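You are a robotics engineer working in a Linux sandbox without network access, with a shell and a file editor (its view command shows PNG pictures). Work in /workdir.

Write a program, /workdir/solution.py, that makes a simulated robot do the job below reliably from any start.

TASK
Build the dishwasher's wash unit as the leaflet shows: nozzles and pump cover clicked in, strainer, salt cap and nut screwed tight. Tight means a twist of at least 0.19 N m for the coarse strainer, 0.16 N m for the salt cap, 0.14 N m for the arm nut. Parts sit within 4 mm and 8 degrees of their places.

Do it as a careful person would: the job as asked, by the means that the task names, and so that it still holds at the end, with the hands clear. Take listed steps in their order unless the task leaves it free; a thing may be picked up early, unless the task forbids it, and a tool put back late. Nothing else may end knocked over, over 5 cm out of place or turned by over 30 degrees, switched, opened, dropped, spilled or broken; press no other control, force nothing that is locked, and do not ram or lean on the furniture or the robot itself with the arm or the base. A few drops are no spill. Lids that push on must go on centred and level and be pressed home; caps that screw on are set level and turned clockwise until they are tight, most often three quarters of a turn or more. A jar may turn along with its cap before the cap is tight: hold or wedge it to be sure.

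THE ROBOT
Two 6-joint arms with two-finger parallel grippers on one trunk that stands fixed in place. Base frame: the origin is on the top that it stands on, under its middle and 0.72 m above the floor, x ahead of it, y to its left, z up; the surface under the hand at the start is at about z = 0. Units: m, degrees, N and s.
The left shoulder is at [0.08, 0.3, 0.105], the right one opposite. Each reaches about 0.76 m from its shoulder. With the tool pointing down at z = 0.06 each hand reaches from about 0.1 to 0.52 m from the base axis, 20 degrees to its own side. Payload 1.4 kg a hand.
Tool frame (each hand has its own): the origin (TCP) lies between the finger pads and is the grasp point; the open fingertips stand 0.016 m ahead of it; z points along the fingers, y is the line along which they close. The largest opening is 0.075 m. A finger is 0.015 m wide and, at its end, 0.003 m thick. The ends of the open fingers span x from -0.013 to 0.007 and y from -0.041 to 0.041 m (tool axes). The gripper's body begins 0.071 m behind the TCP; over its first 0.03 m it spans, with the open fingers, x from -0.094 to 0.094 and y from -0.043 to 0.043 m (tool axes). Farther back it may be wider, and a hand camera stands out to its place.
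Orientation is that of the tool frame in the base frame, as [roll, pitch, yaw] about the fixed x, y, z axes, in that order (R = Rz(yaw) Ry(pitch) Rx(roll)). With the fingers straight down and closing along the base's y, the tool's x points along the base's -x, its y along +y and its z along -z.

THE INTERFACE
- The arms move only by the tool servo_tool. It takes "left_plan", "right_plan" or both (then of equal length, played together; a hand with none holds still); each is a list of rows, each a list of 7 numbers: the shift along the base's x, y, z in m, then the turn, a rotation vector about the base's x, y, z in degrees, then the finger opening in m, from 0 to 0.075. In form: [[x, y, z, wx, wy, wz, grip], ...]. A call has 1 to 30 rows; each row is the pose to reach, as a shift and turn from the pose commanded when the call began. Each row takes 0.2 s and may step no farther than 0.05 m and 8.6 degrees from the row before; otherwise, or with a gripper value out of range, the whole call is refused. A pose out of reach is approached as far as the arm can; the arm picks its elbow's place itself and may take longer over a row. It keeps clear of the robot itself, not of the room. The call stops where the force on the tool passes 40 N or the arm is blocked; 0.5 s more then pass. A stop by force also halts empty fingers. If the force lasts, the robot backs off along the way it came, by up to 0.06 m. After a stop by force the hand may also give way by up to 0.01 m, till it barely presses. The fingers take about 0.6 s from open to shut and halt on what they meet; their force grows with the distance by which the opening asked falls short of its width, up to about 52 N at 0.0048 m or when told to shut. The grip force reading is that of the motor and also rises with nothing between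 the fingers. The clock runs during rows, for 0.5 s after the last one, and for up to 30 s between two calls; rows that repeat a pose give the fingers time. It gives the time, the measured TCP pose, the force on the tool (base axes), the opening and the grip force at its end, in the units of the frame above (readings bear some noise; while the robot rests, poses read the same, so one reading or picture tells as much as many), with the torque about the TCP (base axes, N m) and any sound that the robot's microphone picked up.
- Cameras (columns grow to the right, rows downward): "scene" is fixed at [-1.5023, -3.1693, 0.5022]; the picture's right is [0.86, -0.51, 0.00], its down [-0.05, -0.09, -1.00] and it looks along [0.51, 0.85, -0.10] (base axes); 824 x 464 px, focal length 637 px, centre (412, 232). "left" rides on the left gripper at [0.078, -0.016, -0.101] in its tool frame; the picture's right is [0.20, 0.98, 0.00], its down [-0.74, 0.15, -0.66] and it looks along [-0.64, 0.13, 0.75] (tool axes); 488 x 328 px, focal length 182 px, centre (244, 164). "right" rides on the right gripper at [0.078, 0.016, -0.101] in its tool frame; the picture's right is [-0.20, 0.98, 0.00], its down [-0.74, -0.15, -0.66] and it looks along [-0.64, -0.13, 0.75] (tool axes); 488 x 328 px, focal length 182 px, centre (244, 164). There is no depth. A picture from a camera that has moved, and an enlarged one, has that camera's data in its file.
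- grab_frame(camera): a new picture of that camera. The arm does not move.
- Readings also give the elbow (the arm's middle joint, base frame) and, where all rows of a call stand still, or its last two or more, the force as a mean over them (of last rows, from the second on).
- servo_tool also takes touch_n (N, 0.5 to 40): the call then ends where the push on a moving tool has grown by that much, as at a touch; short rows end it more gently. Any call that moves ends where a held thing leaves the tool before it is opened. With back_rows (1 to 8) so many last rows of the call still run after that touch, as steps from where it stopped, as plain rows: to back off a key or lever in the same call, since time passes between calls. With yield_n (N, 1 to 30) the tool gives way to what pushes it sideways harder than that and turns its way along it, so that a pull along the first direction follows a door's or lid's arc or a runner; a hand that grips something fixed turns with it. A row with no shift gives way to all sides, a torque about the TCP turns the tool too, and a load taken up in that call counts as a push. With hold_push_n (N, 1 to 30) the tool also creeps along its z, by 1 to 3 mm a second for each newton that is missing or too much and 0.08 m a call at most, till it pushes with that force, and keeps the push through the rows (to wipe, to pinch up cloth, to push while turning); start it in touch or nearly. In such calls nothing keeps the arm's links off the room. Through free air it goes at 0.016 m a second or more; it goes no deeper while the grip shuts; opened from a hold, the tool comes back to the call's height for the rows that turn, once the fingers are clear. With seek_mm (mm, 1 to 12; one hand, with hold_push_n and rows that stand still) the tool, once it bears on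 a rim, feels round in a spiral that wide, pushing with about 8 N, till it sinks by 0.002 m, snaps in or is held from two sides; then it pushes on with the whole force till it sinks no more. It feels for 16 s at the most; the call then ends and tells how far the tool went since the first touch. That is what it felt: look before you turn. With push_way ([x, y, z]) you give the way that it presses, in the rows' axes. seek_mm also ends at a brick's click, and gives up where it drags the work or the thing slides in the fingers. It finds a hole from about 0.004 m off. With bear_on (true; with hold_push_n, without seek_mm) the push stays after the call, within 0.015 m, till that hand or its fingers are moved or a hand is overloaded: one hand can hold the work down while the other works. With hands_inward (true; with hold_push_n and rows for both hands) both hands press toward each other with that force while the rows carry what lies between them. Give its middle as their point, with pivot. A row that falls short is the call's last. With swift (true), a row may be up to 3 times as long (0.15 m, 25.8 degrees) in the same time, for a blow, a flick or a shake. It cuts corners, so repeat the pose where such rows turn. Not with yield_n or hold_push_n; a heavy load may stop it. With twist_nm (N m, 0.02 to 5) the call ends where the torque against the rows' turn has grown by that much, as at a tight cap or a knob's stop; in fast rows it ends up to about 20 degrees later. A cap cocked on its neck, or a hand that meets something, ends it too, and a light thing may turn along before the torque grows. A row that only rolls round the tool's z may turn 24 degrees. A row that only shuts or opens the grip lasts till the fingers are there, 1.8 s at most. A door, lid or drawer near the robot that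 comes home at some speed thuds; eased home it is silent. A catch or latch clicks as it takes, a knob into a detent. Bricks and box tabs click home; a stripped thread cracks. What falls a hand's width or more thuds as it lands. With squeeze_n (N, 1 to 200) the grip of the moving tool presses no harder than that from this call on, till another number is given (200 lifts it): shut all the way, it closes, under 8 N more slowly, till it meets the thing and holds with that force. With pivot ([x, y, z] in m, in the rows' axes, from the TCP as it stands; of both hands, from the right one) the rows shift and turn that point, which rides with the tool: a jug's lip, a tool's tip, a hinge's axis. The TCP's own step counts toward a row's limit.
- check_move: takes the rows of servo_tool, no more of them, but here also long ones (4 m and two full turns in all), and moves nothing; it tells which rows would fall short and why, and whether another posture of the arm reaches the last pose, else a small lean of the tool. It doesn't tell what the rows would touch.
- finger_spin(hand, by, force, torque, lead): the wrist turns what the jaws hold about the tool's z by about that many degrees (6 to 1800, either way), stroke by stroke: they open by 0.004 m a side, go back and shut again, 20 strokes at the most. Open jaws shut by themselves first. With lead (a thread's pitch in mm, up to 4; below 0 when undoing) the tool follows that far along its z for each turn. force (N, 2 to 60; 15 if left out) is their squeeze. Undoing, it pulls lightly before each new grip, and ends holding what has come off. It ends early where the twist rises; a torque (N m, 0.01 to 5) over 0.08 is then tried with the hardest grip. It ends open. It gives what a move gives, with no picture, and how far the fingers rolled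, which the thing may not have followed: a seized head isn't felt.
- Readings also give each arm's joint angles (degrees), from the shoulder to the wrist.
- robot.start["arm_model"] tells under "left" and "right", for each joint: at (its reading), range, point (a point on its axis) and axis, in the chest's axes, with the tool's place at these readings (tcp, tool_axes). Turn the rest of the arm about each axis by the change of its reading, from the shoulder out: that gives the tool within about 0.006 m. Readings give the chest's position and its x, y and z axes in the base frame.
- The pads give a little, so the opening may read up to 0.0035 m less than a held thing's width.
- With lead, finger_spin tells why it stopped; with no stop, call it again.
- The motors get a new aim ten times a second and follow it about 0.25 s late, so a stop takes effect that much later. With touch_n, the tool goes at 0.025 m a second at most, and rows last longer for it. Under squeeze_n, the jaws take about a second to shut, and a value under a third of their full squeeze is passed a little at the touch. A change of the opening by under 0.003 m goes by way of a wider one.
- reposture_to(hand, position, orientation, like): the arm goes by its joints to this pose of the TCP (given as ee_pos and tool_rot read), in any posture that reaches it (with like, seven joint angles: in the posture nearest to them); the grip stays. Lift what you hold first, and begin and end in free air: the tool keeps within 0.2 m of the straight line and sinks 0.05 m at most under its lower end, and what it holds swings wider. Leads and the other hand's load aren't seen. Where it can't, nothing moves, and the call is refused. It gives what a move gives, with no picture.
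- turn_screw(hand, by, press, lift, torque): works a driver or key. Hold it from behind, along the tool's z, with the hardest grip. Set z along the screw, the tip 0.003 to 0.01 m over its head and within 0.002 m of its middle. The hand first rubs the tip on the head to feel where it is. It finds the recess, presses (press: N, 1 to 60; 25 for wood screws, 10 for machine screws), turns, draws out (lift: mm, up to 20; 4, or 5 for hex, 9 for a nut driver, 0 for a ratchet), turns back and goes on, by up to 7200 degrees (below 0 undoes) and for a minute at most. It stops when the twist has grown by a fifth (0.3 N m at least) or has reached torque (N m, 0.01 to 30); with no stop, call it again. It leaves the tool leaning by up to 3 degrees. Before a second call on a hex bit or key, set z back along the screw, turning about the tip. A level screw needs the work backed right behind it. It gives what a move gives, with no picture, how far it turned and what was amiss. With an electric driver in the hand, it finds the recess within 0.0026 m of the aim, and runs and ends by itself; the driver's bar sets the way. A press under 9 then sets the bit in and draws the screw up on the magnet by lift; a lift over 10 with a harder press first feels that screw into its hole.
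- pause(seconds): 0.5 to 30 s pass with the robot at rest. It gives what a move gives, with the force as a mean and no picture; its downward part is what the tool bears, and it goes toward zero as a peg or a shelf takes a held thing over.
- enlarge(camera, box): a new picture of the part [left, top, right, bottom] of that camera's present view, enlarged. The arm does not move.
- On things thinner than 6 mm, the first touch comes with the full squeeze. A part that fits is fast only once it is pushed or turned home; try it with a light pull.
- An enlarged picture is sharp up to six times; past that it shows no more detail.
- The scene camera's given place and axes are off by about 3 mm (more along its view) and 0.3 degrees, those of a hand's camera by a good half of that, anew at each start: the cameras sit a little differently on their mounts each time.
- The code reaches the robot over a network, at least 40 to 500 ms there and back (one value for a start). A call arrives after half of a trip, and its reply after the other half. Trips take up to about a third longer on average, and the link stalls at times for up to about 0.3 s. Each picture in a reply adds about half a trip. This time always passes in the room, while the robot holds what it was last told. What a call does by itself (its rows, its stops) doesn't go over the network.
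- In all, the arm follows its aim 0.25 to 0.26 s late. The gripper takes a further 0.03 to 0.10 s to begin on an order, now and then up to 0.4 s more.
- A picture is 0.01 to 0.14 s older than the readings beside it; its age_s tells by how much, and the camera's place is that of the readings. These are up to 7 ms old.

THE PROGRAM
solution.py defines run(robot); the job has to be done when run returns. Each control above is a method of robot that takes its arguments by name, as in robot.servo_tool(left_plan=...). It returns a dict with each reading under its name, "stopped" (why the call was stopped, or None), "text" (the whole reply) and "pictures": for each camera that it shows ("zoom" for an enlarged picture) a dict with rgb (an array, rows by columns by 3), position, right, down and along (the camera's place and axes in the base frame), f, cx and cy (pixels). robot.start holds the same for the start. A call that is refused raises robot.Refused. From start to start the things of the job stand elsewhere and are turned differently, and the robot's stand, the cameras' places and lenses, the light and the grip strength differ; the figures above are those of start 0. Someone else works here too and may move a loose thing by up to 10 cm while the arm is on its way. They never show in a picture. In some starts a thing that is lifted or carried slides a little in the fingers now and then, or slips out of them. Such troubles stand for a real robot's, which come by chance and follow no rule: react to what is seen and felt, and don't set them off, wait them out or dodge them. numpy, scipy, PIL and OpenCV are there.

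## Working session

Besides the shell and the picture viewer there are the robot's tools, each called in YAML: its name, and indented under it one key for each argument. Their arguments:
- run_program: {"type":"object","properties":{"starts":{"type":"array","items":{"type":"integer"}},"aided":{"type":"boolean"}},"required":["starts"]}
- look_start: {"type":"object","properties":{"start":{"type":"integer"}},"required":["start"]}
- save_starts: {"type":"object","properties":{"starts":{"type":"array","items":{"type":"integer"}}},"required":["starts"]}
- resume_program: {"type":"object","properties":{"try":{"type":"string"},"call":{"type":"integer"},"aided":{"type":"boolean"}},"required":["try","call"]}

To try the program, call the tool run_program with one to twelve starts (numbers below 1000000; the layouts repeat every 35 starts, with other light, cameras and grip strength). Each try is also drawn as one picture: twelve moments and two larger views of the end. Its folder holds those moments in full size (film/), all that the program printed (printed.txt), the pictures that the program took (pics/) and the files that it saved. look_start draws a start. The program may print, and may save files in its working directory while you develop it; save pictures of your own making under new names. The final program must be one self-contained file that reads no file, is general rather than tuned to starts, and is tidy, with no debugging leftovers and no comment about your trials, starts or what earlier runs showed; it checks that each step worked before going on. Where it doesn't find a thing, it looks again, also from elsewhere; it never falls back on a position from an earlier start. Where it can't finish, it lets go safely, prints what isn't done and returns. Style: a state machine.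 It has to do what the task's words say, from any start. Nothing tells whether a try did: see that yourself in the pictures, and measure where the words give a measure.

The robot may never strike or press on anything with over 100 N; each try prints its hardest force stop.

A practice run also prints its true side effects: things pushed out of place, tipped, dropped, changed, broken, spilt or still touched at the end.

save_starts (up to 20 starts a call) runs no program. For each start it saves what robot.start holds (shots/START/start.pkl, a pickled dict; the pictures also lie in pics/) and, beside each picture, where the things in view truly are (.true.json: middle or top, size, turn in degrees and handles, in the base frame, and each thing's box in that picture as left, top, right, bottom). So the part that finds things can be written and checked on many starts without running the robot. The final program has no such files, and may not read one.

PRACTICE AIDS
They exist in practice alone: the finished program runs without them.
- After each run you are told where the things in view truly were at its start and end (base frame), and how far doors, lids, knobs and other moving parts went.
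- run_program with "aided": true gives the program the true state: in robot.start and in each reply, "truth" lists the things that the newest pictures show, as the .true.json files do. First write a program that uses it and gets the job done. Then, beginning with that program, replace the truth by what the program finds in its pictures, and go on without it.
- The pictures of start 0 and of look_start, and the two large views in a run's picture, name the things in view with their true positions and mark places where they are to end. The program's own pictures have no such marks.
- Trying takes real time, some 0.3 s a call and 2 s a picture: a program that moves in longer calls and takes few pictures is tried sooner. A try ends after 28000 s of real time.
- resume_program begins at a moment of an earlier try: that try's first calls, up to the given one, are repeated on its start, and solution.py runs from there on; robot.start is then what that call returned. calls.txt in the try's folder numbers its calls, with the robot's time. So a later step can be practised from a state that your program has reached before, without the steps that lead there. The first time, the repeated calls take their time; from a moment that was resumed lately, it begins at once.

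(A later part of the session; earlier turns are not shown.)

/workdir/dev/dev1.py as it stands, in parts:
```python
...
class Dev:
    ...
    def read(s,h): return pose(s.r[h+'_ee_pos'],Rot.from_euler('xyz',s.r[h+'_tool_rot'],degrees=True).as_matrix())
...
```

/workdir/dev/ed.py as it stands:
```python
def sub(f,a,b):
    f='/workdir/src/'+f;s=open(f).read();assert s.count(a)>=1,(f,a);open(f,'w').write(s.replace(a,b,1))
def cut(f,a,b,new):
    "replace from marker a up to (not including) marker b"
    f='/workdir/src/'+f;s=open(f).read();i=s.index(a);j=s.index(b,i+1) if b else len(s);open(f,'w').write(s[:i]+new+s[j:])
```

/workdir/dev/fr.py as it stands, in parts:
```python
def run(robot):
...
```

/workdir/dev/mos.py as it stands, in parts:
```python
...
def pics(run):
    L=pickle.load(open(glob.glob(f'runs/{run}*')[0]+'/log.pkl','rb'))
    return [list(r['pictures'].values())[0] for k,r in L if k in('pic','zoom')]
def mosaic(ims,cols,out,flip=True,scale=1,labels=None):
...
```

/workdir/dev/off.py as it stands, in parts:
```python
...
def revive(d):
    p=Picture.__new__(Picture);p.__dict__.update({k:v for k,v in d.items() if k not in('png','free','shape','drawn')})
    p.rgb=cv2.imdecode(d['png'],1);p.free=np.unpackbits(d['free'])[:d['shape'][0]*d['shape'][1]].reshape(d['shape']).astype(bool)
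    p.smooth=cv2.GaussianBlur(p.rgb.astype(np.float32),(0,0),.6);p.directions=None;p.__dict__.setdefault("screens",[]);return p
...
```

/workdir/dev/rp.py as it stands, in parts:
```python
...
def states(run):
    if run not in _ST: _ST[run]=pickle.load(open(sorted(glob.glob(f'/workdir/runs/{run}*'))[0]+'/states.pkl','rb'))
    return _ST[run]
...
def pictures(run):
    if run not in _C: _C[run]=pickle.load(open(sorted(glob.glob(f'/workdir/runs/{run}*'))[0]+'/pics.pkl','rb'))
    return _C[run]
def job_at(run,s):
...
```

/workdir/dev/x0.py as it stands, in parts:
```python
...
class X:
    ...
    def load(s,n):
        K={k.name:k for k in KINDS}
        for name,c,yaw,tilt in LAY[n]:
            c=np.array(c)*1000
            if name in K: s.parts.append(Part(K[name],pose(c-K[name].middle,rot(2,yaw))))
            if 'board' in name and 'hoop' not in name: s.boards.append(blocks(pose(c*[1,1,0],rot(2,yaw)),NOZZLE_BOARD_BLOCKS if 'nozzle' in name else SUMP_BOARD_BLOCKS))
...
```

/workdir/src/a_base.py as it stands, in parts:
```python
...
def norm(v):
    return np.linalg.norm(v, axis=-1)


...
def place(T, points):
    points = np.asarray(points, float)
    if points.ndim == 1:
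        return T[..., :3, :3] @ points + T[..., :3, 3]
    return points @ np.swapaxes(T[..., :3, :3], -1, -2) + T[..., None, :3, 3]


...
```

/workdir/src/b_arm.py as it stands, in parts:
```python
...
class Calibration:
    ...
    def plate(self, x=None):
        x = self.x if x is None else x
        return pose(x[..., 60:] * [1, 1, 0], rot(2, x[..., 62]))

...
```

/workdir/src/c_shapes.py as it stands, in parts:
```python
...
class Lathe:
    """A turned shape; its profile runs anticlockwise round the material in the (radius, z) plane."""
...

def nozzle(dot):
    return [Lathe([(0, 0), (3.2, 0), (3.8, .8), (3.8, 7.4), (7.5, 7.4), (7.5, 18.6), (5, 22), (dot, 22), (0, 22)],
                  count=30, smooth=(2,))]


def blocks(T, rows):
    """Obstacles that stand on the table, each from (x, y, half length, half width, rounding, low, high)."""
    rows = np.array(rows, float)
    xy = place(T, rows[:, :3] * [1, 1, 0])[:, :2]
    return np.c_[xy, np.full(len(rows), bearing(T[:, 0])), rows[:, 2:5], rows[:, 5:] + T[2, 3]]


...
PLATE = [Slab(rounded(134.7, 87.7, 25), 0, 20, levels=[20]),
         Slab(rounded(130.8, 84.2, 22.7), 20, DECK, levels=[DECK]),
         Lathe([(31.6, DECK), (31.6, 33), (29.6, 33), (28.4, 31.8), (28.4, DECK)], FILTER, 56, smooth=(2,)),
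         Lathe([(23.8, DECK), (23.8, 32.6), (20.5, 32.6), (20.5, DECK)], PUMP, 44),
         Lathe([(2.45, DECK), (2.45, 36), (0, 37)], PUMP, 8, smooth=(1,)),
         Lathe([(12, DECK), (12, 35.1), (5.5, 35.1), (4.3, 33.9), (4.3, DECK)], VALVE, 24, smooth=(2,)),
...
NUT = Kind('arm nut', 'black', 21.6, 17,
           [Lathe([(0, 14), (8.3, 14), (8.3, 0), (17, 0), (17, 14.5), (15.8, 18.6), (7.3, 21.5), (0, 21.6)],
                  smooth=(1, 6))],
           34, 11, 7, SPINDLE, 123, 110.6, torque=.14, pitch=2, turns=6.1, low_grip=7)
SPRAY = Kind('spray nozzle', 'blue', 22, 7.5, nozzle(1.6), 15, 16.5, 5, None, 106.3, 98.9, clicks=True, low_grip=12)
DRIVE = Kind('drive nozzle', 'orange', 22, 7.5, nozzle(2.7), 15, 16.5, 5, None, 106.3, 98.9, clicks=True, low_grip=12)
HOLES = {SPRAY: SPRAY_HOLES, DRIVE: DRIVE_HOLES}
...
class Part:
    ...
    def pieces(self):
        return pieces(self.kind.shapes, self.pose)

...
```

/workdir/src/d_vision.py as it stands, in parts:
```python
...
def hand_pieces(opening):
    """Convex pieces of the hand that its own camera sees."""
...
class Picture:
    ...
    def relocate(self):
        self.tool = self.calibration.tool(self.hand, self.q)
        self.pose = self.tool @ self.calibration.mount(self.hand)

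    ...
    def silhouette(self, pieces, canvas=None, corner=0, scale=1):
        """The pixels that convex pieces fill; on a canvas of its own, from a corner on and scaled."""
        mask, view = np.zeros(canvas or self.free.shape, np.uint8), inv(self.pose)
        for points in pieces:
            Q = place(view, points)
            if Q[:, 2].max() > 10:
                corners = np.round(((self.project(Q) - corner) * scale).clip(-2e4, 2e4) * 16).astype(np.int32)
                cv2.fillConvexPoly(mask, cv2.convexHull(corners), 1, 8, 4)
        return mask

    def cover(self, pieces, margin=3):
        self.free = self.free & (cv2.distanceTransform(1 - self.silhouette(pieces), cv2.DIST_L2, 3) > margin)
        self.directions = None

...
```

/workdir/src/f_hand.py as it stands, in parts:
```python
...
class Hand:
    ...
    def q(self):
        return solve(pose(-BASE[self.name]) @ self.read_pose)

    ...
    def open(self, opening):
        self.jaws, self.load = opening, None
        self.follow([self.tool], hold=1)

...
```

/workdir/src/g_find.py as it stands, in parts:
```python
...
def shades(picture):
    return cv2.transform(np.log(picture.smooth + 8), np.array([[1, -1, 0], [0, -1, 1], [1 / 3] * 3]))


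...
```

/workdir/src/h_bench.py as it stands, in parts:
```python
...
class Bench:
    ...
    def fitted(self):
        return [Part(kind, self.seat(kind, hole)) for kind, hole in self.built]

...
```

View /workdir/pics/fr.png

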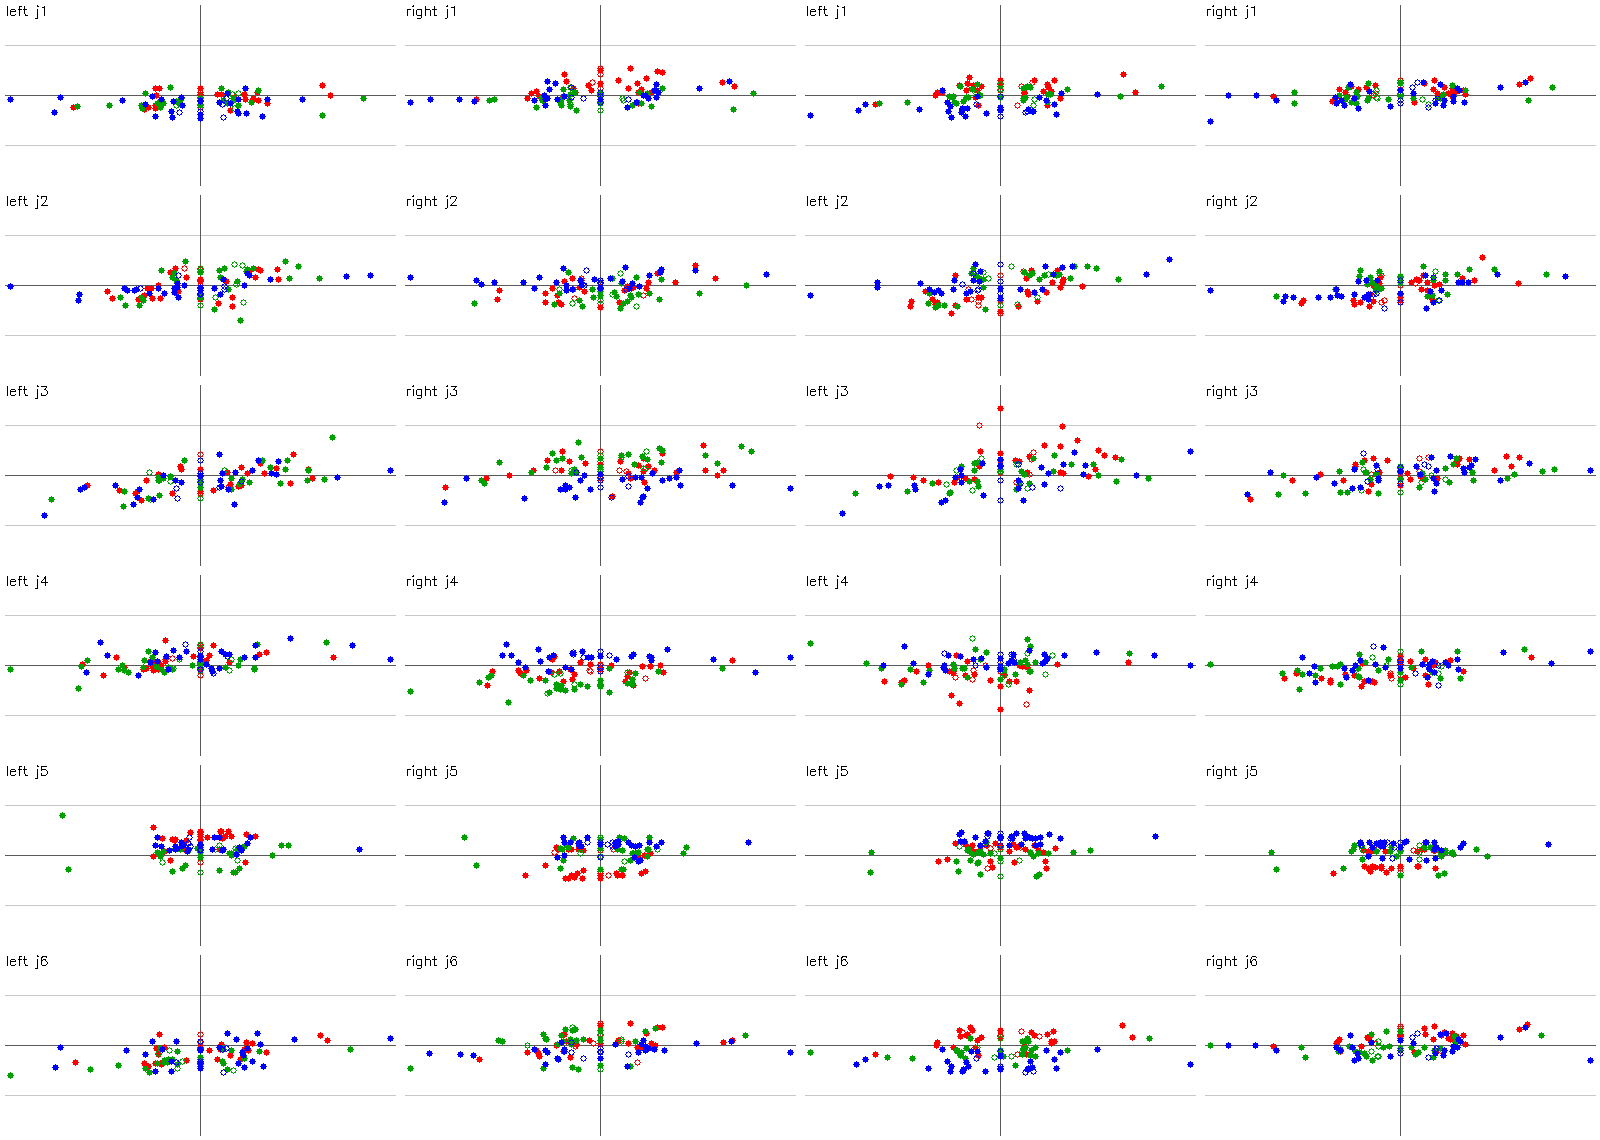

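```bash
cd /workdir; export OMP_NUM_THREADS=1
cat > dev/fr3.py <<'EOF'
import pickle,numpy as np
np.set_printoptions(precision=1,suppress=True,linewidth=200,sign=' ')
O=pickle.load(open('runs/037_start2/fr.pkl','rb'));h='right'
for a,o in zip(O[:34],O[1:35]): print(o[0],'%.1f'%o[3],'move',(o[5][h][2]-a[5][h][2])[:3,3],'err',(o[5][h][3]-o[5][h][2])[:3,3],'q*10',10*(o[5][h][1]-o[5][h][0]),o[5][h][4])
np.set_printoptions(precision=2)
for run in('037_start2','037_start7'):
  O=pickle.load(open(f'runs/{run}/fr.pkl','rb'))
  for h in('left','right'):
    E=np.array([(o[5][h][3]-o[5][h][2])[:3,3] for o in O]);D=np.r_[[[0,0,0]],np.diff([o[5][h][2][:3,3] for o in O],axis=0)];g=np.cumsum([o[0]=='far' for o in O])
    for k in(1,2,3):
        e=E[g==k][1:];d=D[g==k][1:];m=e.mean(0);c=e-m
        print(run[-1],h[0],k,'mean',m,'sd',e.std(0),'lag1',(c[1:]*c[:-1]).mean(0)/c.var(0),'corr move',(c*np.tanh(d/2)).mean(0)/c.std(0)/np.tanh(d/2).std(0),'first',E[g==k][0])
EOF
python dev/fr3.py
```

```text
small 2.2 move [ 0.2  0.5  0.2] err [ 1.2 -1.4 -1.5] q*10 [-5.3  3.7 -0.7  0.   4.7 -4.2] [0.3, 0.8, -1.2]
rest 3.0 move [ 0.  0.  0.] err [ 1.2 -1.4 -1.5] q*10 [-5.3  3.7 -0.7  0.   4.7 -4.2] [0.0, 0.2, -0.2]
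small 3.7 move [-1.2  0.8  0.4] err [ 1.  -1.  -1.4] q*10 [-4.5  3.5 -0.7  0.2  4.6 -3.4] [1.0, -0.3, -0.2]
small 4.5 move [-1.   1.   0.7] err [ 1.  -1.1 -1.4] q*10 [-4.6  3.6 -0.9  0.3  4.6 -3.6] [-0.4, -0.2, -0.4]
small 5.3 move [ 0.2  0.   0.3] err [ 0.6 -0.5 -1.7] q*10 [-3.4  2.1  1.5 -1.7  4.4 -2.4] [0.7, 1.0, 0.7]
small 6.0 move [-3.9 -1.7 -3.4] err [-0.6 -0.3 -0.6] q*10 [-2.4  1.2  0.2  1.6  4.1 -0.4] [1.6, 0.4, 0.6]
rest 6.8 move [ 0.  0.  0.] err [-0.6 -0.3 -0.6] q*10 [-2.4  2.1 -0.9  2.7  4.1 -0.4] [0.9, -0.1, -0.2]
small 7.6 move [ 0.4  0.  -0.2] err [-0.9 -0.3 -0.5] q*10 [-2.2  1.4 -0.2  2.8  4.1 -0.2] [1.0, 0.6, 0.8]
small 8.5 move [-0.9 -0.3  0. ] err [-0.4 -0.4  0. ] q*10 [-2.7  1.7 -2.   3.2  4.1 -0.7] [-0.2, 0.6, 0.3]
small 9.3 move [-1.4 15.4 12.7] err [-0.9 -0.2  0.8] q*10 [-1.8 -3.9  2.6 -0.9  4.  -0.8] [-0.9, 0.0, -1.5]
small 10.1 move [-1.6 -1.1 -0.1] err [ 0.7  0.8  0.9] q*10 [-1.3  0.5 -2.6 -0.1  3.8  0.7] [0.5, 0.2, 1.5]
rest 10.8 move [ 0.  0.  0.] err [ 0.7  0.8  0.9] q*10 [-1.3  0.5 -2.6 -0.1  3.8  0.7] [0.2, -0.6, 0.8]
small 11.6 move [-0.4  0.2  0.2] err [ 0.4  0.8 -0.2] q*10 [-1.   1.2 -0.8 -0.6  4.  -0. ] [1.2, 0.3, -0.2]
small 12.4 move [ 3.8 -2.  -0.7] err [-1.7  0.9 -0.6] q*10 [ 0.6 -2.4  4.2 -1.   3.8  1.6] [-0.7, -0.4, 0.8]
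small 13.2 move [ 1.2  0.4  0.4] err [-0.7  1.1  0.2] q*10 [ 0.2 -0.5  0.2  0.1  3.8  1.2] [0.2, -0.3, -0.7]
small 13.9 move [ -1.7 -13.9  -2.2] err [-0.1  0.9 -1. ] q*10 [ 1.   2.9 -1.   1.1  0.5  2.9] [0.7, -0.4, 1.7]
rest 14.7 move [ 0.  0.  0.] err [-0.2  0.9 -1. ] q*10 [ 1.6  2.7 -0.7  1.  -0.6  3.5] [1.1, -0.3, -0.3]
small 15.6 move [ 0.1 -0.7 -0.4] err [ 0.3  0.3 -0.5] q*10 [ 0.3  3.4 -2.7  2.3 -0.4  2.3] [0.3, 0.4, 0.0]
small 16.3 move [-0.1 -1.1 -0.1] err [ 1.  -0.  -0.4] q*10 [-0.8  3.9 -3.3  1.4 -0.2  1.2] [1.0, 0.2, 0.3]
small 17.1 move [ 3.1  1.2 -8.4] err [ 0.6 -0.6  2.2] q*10 [-0.9  0.8 -5.9  4.2 -1.   0.1] [0.6, -0.6, 0.5]
small 17.9 move [ 0.4  0.5  0.2] err [ 0.3 -0.9  1.7] q*10 [-1.3  0.7 -4.7  4.  -0.9 -0.3] [-0.5, 0.6, 0.4]
rest 18.7 move [ 0.  0.  0.] err [ 0.3 -0.9  1.7] q*10 [-1.3  0.7 -4.7  4.  -0.9 -0.3] [-0.3, 0.6, 0.4]
small 19.5 move [-0.7  0.7 -0.5] err [ 0.7 -0.6  1.5] q*10 [-1.   0.7 -4.3  2.7 -1.   0. ] [1.5, -0.2, 0.9]
small 20.3 move [ 1.6 -1.9  1.6] err [-0.3 -0.3  0.7] q*10 [-0.3 -0.5 -1.   1.5 -0.3  1.6] [0.1, 0.1, 0.8]
small 21.1 move [-0.  -0.7 -0.2] err [-0.2  0.6  0.8] q*10 [ 1.6  0.4 -2.2  1.9 -1.5  2.6] [0.0, 1.0, 0.6]
small 21.9 move [ 1.   2.5 -6.1] err [-0.2 -0.6  1.1] q*10 [-0.4 -1.3 -1.   1.3 -1.1  0.6] [0.9, 1.2, 0.6]
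rest 22.6 move [ 0.  0.  0.] err [-0.2 -0.7  1.1] q*10 [-0.6 -1.4 -0.9  1.3 -1.1  0.4] [0.8, 0.1, 1.1]
small 23.4 move [-0.7  0.1 -0.3] err [ 0.3 -0.5  0.5] q*10 [-0.6  0.5 -1.8  1.3 -1.1  0.4] [0.1, 0.0, -0.7]
small 24.2 move [ 0.3  0.9 -2. ] err [ 0.  -1.1  0.5] q*10 [-2.  -0.6 -0.5  1.1  0.2 -1. ] [0.3, -0.2, -0.2]
small 25.0 move [ 3.5 14.5 -1.3] err [-0.7 -1.1  0.4] q*10 [-2.5 -1.4  0.7  1.5  2.1 -0.5] [-0.9, -0.6, -1.0]
small 25.8 move [-0.5  0.5  0.2] err [-0.2 -1.6  0.1] q*10 [-4.1 -0.9  0.7  1.   3.4 -2.1] [0.1, -0.4, 0.4]
rest 26.6 move [ 0.  0.  0.] err [-0.2 -1.6  0.1] q*10 [-4.1 -0.9  0.7  1.   3.4 -2.1] [-0.4, -0.3, 0.1]
small 27.3 move [ 0.8 -0.3 -1.3] err [-0.1 -0.8  1.6] q*10 [-3.  -0.5 -3.   3.4  3.2 -0.9] [-0.5, 0.1, 0.0]
far 29.3 move [ 110.5   25.7   10.2] err [-0.8  1.3 -0.1] q*10 [ 3.   3.  -4.7  5.3 -3.4  4.7] [-0.2, -0.1, -1.0]
2 l 1 mean [ 0.01 -0.31 -0.43] sd [ 0.73  0.86  0.89] lag1 [ 0.59  0.57  0.64] corr move [-0.29 -0.56 -0.42] first [-0.01 -0.69 -1.  ]
2 l 2 mean [-0.03  1.15 -0.33] sd [ 0.98  0.56  1.33] lag1 [ 0.72  0.46  0.67] corr move [-0.32 -0.47 -0.09] first [-0.07  1.15  1.5 ]
2 l 3 mean [ 0.33  0.18 -0.85] sd [ 0.83  0.5   0.97] lag1 [ 0.6   0.74  0.56] corr move [-0.61 -0.28 -0.39] first [ 0.56 -0.4   0.2 ]
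2 r 1 mean [ 0.07 -0.33  0.12] sd [ 0.68  0.8   1.05] lag1 [ 0.5   0.85  0.73] corr move [-0.28 -0.47 -0.19] first [ 1.39 -1.11 -1.3 ]
2 r 2 mean [-0.34  0.35 -0.18] sd [ 0.57  0.58  1.43] lag1 [ 0.28  0.57  0.68] corr move [-0.38 -0.17 -0.2 ] first [-0.77  1.25 -0.1 ]
2 r 3 mean [-0.06 -0.42 -0.67] sd [ 0.68  0.32  0.53] lag1 [ 0.4   0.12  0.71] corr move [-0.46 -0.58 -0.06] first [-0.44 -0.2  -0.8 ]
7 l 1 mean [-0.18 -0.76  0.19] sd [ 0.63  0.93  1.12] lag1 [ 0.54  0.64  0.68] corr move [-0.14 -0.47 -0.25] first [ 0.59 -2.19  3.1 ]
7 l 2 mean [-0.03  0.28 -0.04] sd [ 0.62  0.63  1.76] lag1 [ 0.48  0.35  0.66] corr move [-0.47 -0.6  -0.04] first [ 1.03 -0.05  0.7 ]
7 l 3 mean [ 0.11  0.06 -0.43] sd [ 0.81  0.59  0.68] lag1 [ 0.75  0.76  0.58] corr move [-0.55 -0.22 -0.45] first [ 1.76 -0.4   1.1 ]
7 r 1 mean [-0.18 -0.34 -0.03] sd [ 0.62  0.67  0.94] lag1 [ 0.36  0.69  0.57] corr move [-0.56 -0.29 -0.34] first [ 1.09  0.39 -1.1 ]
7 r 2 mean [-0.55 -0.19 -0.05] sd [ 0.61  0.64  1.09] lag1 [ 0.44  0.49  0.34] corr move [-0.46 -0.46 -0.43] first [ 0.23  0.95  0.3 ]
7 r 3 mean [ 0.2  -0.31 -0.33] sd [ 1.28  0.45  0.55] lag1 [ 0.82  0.5   0.4 ] corr move [-0.48 -0.16 -0.32] first [ 1.16  1.6  -0.1 ]
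```

```bash
cd /workdir; grep -h -E "pull|stroke|on thread" runs/035_start{5,11,13}/log.txt | grep -B1 -A2 -E "pull" | grep -v "^--" | cut -c1-110 | awk 'NR<=64'; grep -n -B14 -m1 "BACK OFF" runs/035_start13/log.txt | cut -c1-130
```

```text
175|262 stroke 157.44 False T -0.06 F -0.36 TRUE [334. -48.  38.] y116 t0
177|264 pull -0.06 F -6.00
186|279 on thread 0.68 4.15
192|292 stroke 164.30 False T 0.05 F 0.87 TRUE [335. -48.  36.] y-49 t0
473|687 stroke 148.75 False T 0.00 F 2.41 TRUE [ 289. -126.  132.] y88 t0
475|690 pull 0.19 F -4.60
483|700 on thread 0.63 11.08
487|710 stroke 164.90 False T 0.00 F 2.01 TRUE [ 289. -126.  132.] y-77 t0
580|914 stroke 6.19 True T -0.05 F 1.80 TRUE [ 289. -126.  121.] y-117 t0
678|1052 pull 7.15 F -0.60
700|1074 pull 6.57 F -0.50
721|1097 pull 7.33 F -1.40
740|1118 pull 7.86 F -0.50
761|1141 pull 6.91 F -3.00
780|1162 pull 6.69 F -1.60
803|1185 pull 7.32 F -0.50
842|1240 pull 7.18 F -1.00
934|1351 pull 6.19 F -1.20
993|1420 pull 3.68 F -4.20
1027|1464 pull 9.20 F -0.40
1090|1535 pull 10.38 F -0.50
194|345 stroke 111.77 False T 0.02 F 0.93 TRUE [ 239. -123.   38.] y8 t0
196|348 pull 0.47 F -4.50
205|364 on thread 0.66 5.00
210|377 stroke 165.04 False T 0.04 F 0.04 TRUE [ 239. -123.   37.] y-158 t0
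272|495 stroke 163.85 False T 0.01 F 1.60 TRUE [243.  42.  55.] y75 t0
274|498 pull 0.88 F -7.50
282|508 on thread 0.77 0.00
293|529 stroke 107.03 True T -0.08 F 0.00 TRUE [245.  43.  54.] y-32 t0
601|1064 stroke 3.45 True T 0.08 F -0.30 TRUE [279. -41. 121.] y37 t0
663|1170 pull 6.49 F -3.10
686|1200 pull 6.32 F -2.40
708|1229 pull 7.69 F -1.50
731|1259 pull 7.00 F -1.90
756|1292 pull 6.92 F -1.90
779|1322 pull 8.81 F 0.10
801|1352 pull 7.66 F -0.60
883|1477 pull 6.28 F -3.60
911|1514 pull 4.18 F -2.10
926|1542 pull 4.44 F -2.40
938|1559 pull 4.94 F -3.30
959|1587 pull 5.57 F -4.30
981|1616 pull 4.77 F -3.40
1003|1644 pull 5.32 F 0.00
1033|1681 pull 4.53 F -4.40
1058|1714 pull 7.03 F -2.60
1099|1775 pull 6.62 F -0.40
1159|1870 pull 7.93 F -2.30
1182|1899 pull 7.30 F 1.40
1206|1931 pull 6.53 F -0.70
1230|1962 pull 6.25 F -2.00
1254|1993 pull 6.12 F -0.90
1285|2032 pull 9.55 F -0.10
1311|2066 pull 5.64 F -3.60
1356|2138 pull 7.05 F -0.60
1379|2168 pull 8.32 F -1.10
1441|2260 pull 2.33 F -3.30
1517|2360 pull 6.33 F -0.50
1540|2390 pull 8.33 F -1.00
1566|2424 pull 3.32 F -6.10
175|251 stroke 74.43 False T 0.06 F -0.28 TRUE [ 285. -205.   38.] y-93 t0
177|253 pull 0.42 F -2.50
186|267 on thread 0.71 5.44
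190|277 stroke 163.25 False T -0.02 F 1.89 TRUE [ 285. -205.   37.] y103 t0
195-242|366   settle [ 0.6 -0.9 -0.9]
196-244|366 plate 0.81 [-1.  -2.3  0.   0.3  0.2 -0. ]
197-244|366 seat 0.82 [-1.1  0.4  0. ] yaw 0.0
198-245|366 held 0.53 0.56 [-0.6 -0.  -0.  -0.4  0.6  0. ]
199-245|366 sight [ 55.2  36.3 -75.1]
200-245|366 == INSERT
201-247|368   settle [ 0.2 -0.1  1. ]
202-247|368 near [ 0.4 -0.1] 65.73 F 0.10
203-248|370 lower 56.20 [-0.8 -0. ] 56.08 F -0.60 
204-249|372 lower 41.00 [ 0.4 -0.4] 43.71 F 0.30 
205-250|374 lower 25.80 [ 0.1 -0.3] 26.68 F 0.60 
206-250|374 == ENGAGE
207-251|379 stroke 164.37 False T -0.01 F 2.32 TRUE [300. -39.  57.] y-36 t0
208-253|381 pull 8.39 F 0.00
209:256|388 BACK OFF 1
```

```bash
cd /workdir; cat runs/*/log.txt 2>/dev/null | grep " # " | sed -E 's/^[0-9|]+ +# //; s/[0-9]+(\.[0-9]+)?/N/g' | cut -c1-260 | sort | uniq -c | sort -rn | head -20; grep -h "arrived off" runs/035*/log.txt | head -30 | cut -c1-60 | paste - - -
```

```text
     22 servo_tool  heard: snap
     18 servo_tool stopped in row N (right hand): the torque grew by the amount asked; the commanded pose is now the measured one 
      4 servo_tool stopped in row N (left hand): the arm was blocked (hand on something outside); the commanded pose is now the measured one 
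      2 servo_tool stopped in row N (left hand): the torque grew by the amount asked; the commanded pose is now the measured one 
      1 servo_tool stopped in row N (right hand): the held thing left the tool; the commanded pose is now the measured one heard: thud
      1 servo_tool  right hand out of reach, approached as far as the arm can: row N (row N: the arm can't take that pose from this posture; short by N m and N degrees)
      1 servo_tool  heard: thud, thud
      1 servo_tool  heard: thud
806|1360 arrived off [-0.5 -2.5 12. ]	1316|2078 arrived off [ 5.4 -3.5 10.5]	1585|2456 arrived off [ 1.5 -2.1 -6.6]
1031|1533 arrived off [ 9.1  4.2 49.7]	1033|1538 arrived off [ -9.1  -4.9 -49.6]	119|187 arrived off [ 3.3  0.2 17.3]
133|194 arrived off [ 2.5  3.2 14.4]	146|202 arrived off [-0.3  3.5 15.4]	159|209 arrived off [ 0.1  4.3 14.9]
168|252 arrived off [-0.1 -1.   7.1]		
```

```bash
cd /workdir; grep -B7 -A9 -E "left the tool|thud" runs/*/log.txt | cut -c6-190 | sed 's/\/log.txt//' | head -70
```

```text
034_start11-268|461 close [-0.8  0.5  0.1] F 1.50
034_start11-269|463 shut 50.90 35.00
034_start11-271|464 held 0.77 0.77 [ 0.3 -0.7  0.6  0.   0.3  0. ]
034_start11-271|464 == CARRY
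034_start11-272|464 carry cost 0.4 heading 232.50 165
034_start11-273|470 arrived off [13.6 -3.2  4.1]
034_start11-273|470 == LINE_UP
034_start11:274|472  # servo_tool  heard: thud, thud
034_start11-276|473 held 0.78 0.78 [ 0.4  0.  -2.2  1.5  5.   0. ]
034_start11-278|473 seat 0.15 [1.2 5.  2.8] yaw 0.0
034_start11-278|473 TROUBLE LINE_UP the seat of the salt cap is not where it was
034_start11-278|473 == RECOVER
034_start11-279|476 == FIND_PLATE
034_start11-279|476 travel right cost 6.4 top 250
034_start11-280|483 arrived off [-26.1  12.2  -3.1]
034_start11-283|488 plate left (30, 170, 175) 0.52 [537.   81.2   4. ] -175.35
034_start11-283|488 plate moved [-0.   0.   4.  -5.5 -6.  -0.3]

034_start11-305|538 plate left (30, 170, 175) 0.41 [ 353.1 -534.9  -23.5] -69.61
034_start11-307|547 arrived off [ 0.9 -9.3  1.4]
034_start11-308|547 plate right (30, 170, 175) 0.25 [ 328.  -355.7    3.2] 108.88
034_start11-309|552 arrived off [ 1.2  5.5 -6.8]
034_start11-311|554 plate left (25, 245, 245) 0.50 [684.9  59.   -9.9] -73.57
034_start11-313|561 arrived off [ -3.9 -10.5  -2.6]
034_start11-314|561 plate right (25, 245, 245) 0.26 [ 591.6 -434.2   12.9] 90.90
034_start11:315|566  # servo_tool stopped in row 9 (right hand): the held thing left the tool; the commanded pose is now the measured one heard: thud
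034_start11:315|566 TROUBLE FIND_PLATE the right hand was stopped: stopped in row 9 (right hand): the held thing left the tool; the commanded pose is now the measured one
034_start11-315|566 == RECOVER
034_start11-317|569 == NEXT
034_start11-317|569 == LOCATE
034_start11-322|574 inspect salt cap [ 206.6 -346.5   14.5] salt cap 0.19 [ 202.8 -344.3   25.1] 17.49
034_start11-324|578 inspect salt cap [ 206.3 -393.    14.5] salt cap 0.21 [ 200.  -382.3   41.5] 37.03
034_start11-327|582 inspect salt cap [ 169.6 -413.7   14.5] salt cap 0.21 [ 175.4 -416.9   16.9] 29.15
034_start11-329|588 inspect salt cap [ 206.6 -346.5   14.5] salt cap 0.23 [ 203.8 -346.    25.9] 16.35
034_start11-333|596 inspect salt cap [ 206.3 -393.    14.5] salt cap 0.25 [ 177.4 -409.9   33.3] 23.53
034_start11-335|600 inspect salt cap [ 169.6 -413.7   14.5] salt cap 0.27 [ 208.  -395.2   31.1] 15.57

035_start13-996|1418 press [1.1 0.5] 94.05 F 9.23
035_start13-997|1420 press [1.5 0.4] 93.47 F 9.64
035_start13-998|1421 press [0.7 0.8] 92.77 F 11.33
035_start13-999|1422 press [1.4 0.7] 92.40 F 11.70
035_start13-1000|1423 eased [-0.2 -2.6] 102.76 F -0.50
035_start13-1001|1425 pull 3.40 F -0.10
035_start13-1002|1426 == RELEASE
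035_start13:1003|1427  # servo_tool  heard: thud
035_start13-1004|1428 == CHECK
035_start13-1006|1428 seat 0.94 [-0.1 -0.1 -0.4] yaw -12.1
035_start13-1007|1428 check drive nozzle 0.07 [1.4 0.3 2.2] tilt 1.7 TRUE [307.  31. 128.] y-43 t1 old
035_start13-1007|1428 TROUBLE check failed drive nozzle 0.07 [1.4 0.3 2.2] 1.72
035_start13-1007|1428 == NEXT
035_start13-1007|1428 == PLAN
035_start13-1007|1428 plan drive nozzle left cost 1.0 lean 15 hole -162 rest None at [303.1  25.4 109.5]
035_start13-1007|1428 == APPROACH
035_start13-1011|1441 recheck 0.00 [ 0.6  1.  -0.4] tilt 0 TRUE [307.  31. 128.] y-43 t1 old
```

```bash
cd /workdir; export OMP_NUM_THREADS=1; cat dev/off.py | head -40; python - <<'EOF'
import pickle
for r in ('035_start5','035_start11','035_start13'):
    P=pickle.load(open(f'/workdir/runs/{r}/pics.pkl','rb'))
    print(r,len(P),[p['call'] for p in P if p['f']<200][-14:])
EOF
```

```text
# offline helpers: exec(open('dev/off.py').read())
import glob,pickle,sys
for _f in sorted(glob.glob('/workdir/src/[a-z]_*.py')): exec(compile(open(_f).read(),_f,'exec'))
np.set_printoptions(precision=2,suppress=True,linewidth=220)
def log(*a): print(*[np.round(x,1) if isinstance(x,np.ndarray) else '%.2f'%x if isinstance(x,(float,np.floating)) else x for x in a])
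sys.path.insert(0,'/workdir/dev')
from mos import mosaic
def revive(d):
    p=Picture.__new__(Picture);p.__dict__.update({k:v for k,v in d.items() if k not in('png','free','shape','drawn')})
    p.rgb=cv2.imdecode(d['png'],1);p.free=np.unpackbits(d['free'])[:d['shape'][0]*d['shape'][1]].reshape(d['shape']).astype(bool)
    p.smooth=cv2.GaussianBlur(p.rgb.astype(np.float32),(0,0),.6);p.directions=None;p.__dict__.setdefault("screens",[]);return p
_C={}
def pic(run,call):
    if run not in _C: _C[run]=pickle.load(open(sorted(glob.glob(f'/workdir/runs/{run}*'))[0]+'/pics.pkl','rb'))
    return revive([d for d in _C[run] if d['call']==call][0])
def drawn(p):
    im=p.rgb.copy()
    for U,col in zip(p.__dict__.get('drawn',[])[::-1][:3],((0,255,0),(255,0,255),(0,255,255))):
        for u in U: cv2.circle(im,(int(u[0]*16),int(u[1]*16)),10,col,-1,cv2.LINE_AA,4)
    return im
def sheet(ps,cols=3,name='a',scale=1,labels=None): mosaic([drawn(p) if hasattr(p,'rgb') else p for p in ps],cols,f'/workdir/pics/{name}.png',scale=scale,labels=labels)
LAYS=pickle.load(open('/workdir/dev/layouts.pkl','rb'))
exec(open('/workdir/dev/laytxt.py').read())
def old(n,cal):
    L=pickle.load(open(glob.glob(f'/workdir/runs/0[01][901]_start{n}')[0]+'/log.pkl','rb'))
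    ps=[Picture(list(r['pictures'].values())[0],list(r['pictures'])[0],75,cal) for k,r in L if k=='pic']
    for p in ps: p.wood=wood_shade(p)
    return ps
KN={k.name:k for k in LEAFLET}
def oldcal(n):
    cal=Calibration();cal.x,cal.P=pickle.load(open('/workdir/dev/oldcal%d.pkl'%(n%2),'rb'))[n];return cal
035_start5 253 [914, 939, 963, 978, 997, 1013, 1031, 1035, 1049, 1065, 1094, 1098, 1121, 1125]
035_start11 336 [1580, 1582, 1591, 1593, 1600, 1602, 1609, 1611, 1618, 1620, 1629, 1631, 1640, 1642]
035_start13 277 [956, 958, 978, 1005, 1013, 1015, 1023, 1025, 1034, 1036, 1043, 1045, 1054, 1056]
```

```bash
cd /workdir; export OMP_NUM_THREADS=1; cp -r src /tmp/src_035; python - <<'EOF'
exec(open('/workdir/dev/ed.py').read())
cut('c_shapes.py','def nozzle(dot):','def blocks','''def nozzle(dot):
    return [Lathe([(0, 0), (3.4, 0), (3.9, .8), (3.9, 7.4), (7.5, 7.4), (7.53, 18.55), (5.05, 21.8), (dot, 21.85),
                   (0, 21.85)], count=30, smooth=(2,))]


''')
sub('c_shapes.py',"(8.3, 0), (17, 0), (17, 14.5), (15.8, 18.6)","(8.3, 0), (17.1, 0), (17.1, 14.5), (16, 18.6)")
sub('c_shapes.py',"nozzle(1.6), 15, 16.5, 5","nozzle(1.6), 15, 19, 5")
sub('c_shapes.py',"nozzle(2.7), 15, 16.5, 5","nozzle(2.8), 15, 19, 5")
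sub('d_vision.py','''            if Q[:, 2].max() > 10:
                corners''','''            ahead, behind = Q[Q[:, 2] > 10, None], Q[Q[:, 2] <= 10]
            if len(ahead):
                cuts = ahead + (behind - ahead) * (ahead[..., 2:] - 10) / (ahead[..., 2:] - behind[:, 2:])
                Q = np.vstack([ahead[:, 0], *cuts]) if len(behind) else Q
                corners''')
EOF
cat > /tmp/t.py <<'EOF'
exec(open('/workdir/dev/rp.py').read())
ims=[]
for run in ('035_start5','035_start11','035_start13'):
    S=states(run);P=[p for p in pictures(run) if p['f']<200]
    for d in (P[8],P[34],P[-9]):
        s=[s for n,s in S if s['calls']<=d['call']][-1];j=job_at(run,s);b=j.bench;p=revive(d);p.calibration=b.calibration;p.free[:]=True;p.relocate();p.cover([place(p.tool,x) for x in hand_pieces(60)],3)
        T=b.calibration.plate();p.cover([x for q in b.fitted() for x in q.pieces()]+pieces(PLATE[2:],T))
        deck=(cv2.erode(p.silhouette([place(T,PLATE[1].corners[1::2])]),np.ones((5,5)))>0)&p.free
        v=shades(p);m=np.median(v[deck],0);odd=norm(v-m)>.3
        print(run,d['call'],m-p.wood,np.percentile(norm(v-m)[deck],[50,90,98]))
        im=p.rgb.copy();im[deck&odd]=(255,0,255);im[~deck]=im[~deck]*.75;ims.append(im)
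mosaic(ims,3,'/workdir/pics/a.png')
EOF
python /tmp/t.py
```

```text
035_start5 21 [-0.29  0.41  0.35] [0.14 0.27 0.33]
035_start5 337 [-0.27  0.32  0.32] [0.07 0.4  0.83]
035_start5 1013 [-0.28  0.34  0.32] [0.18 0.49 0.65]
035_start11 21 [-0.3   0.4   0.41] [0.18 0.38 0.5 ]
035_start11 313 [-0.35  0.46  0.61] [0.07 0.12 0.32]
035_start11 1602 [-0.31  0.41  0.06] [0.07 0.23 0.38]
035_start13 21 [-0.29  0.41  0.34] [0.13 0.35 0.47]
035_start13 268 [-0.3   0.41  0.44] [0.11 0.97 1.62]
035_start13 1015 [-0.39  0.51  0.58] [0.12 0.28 0.46]
```

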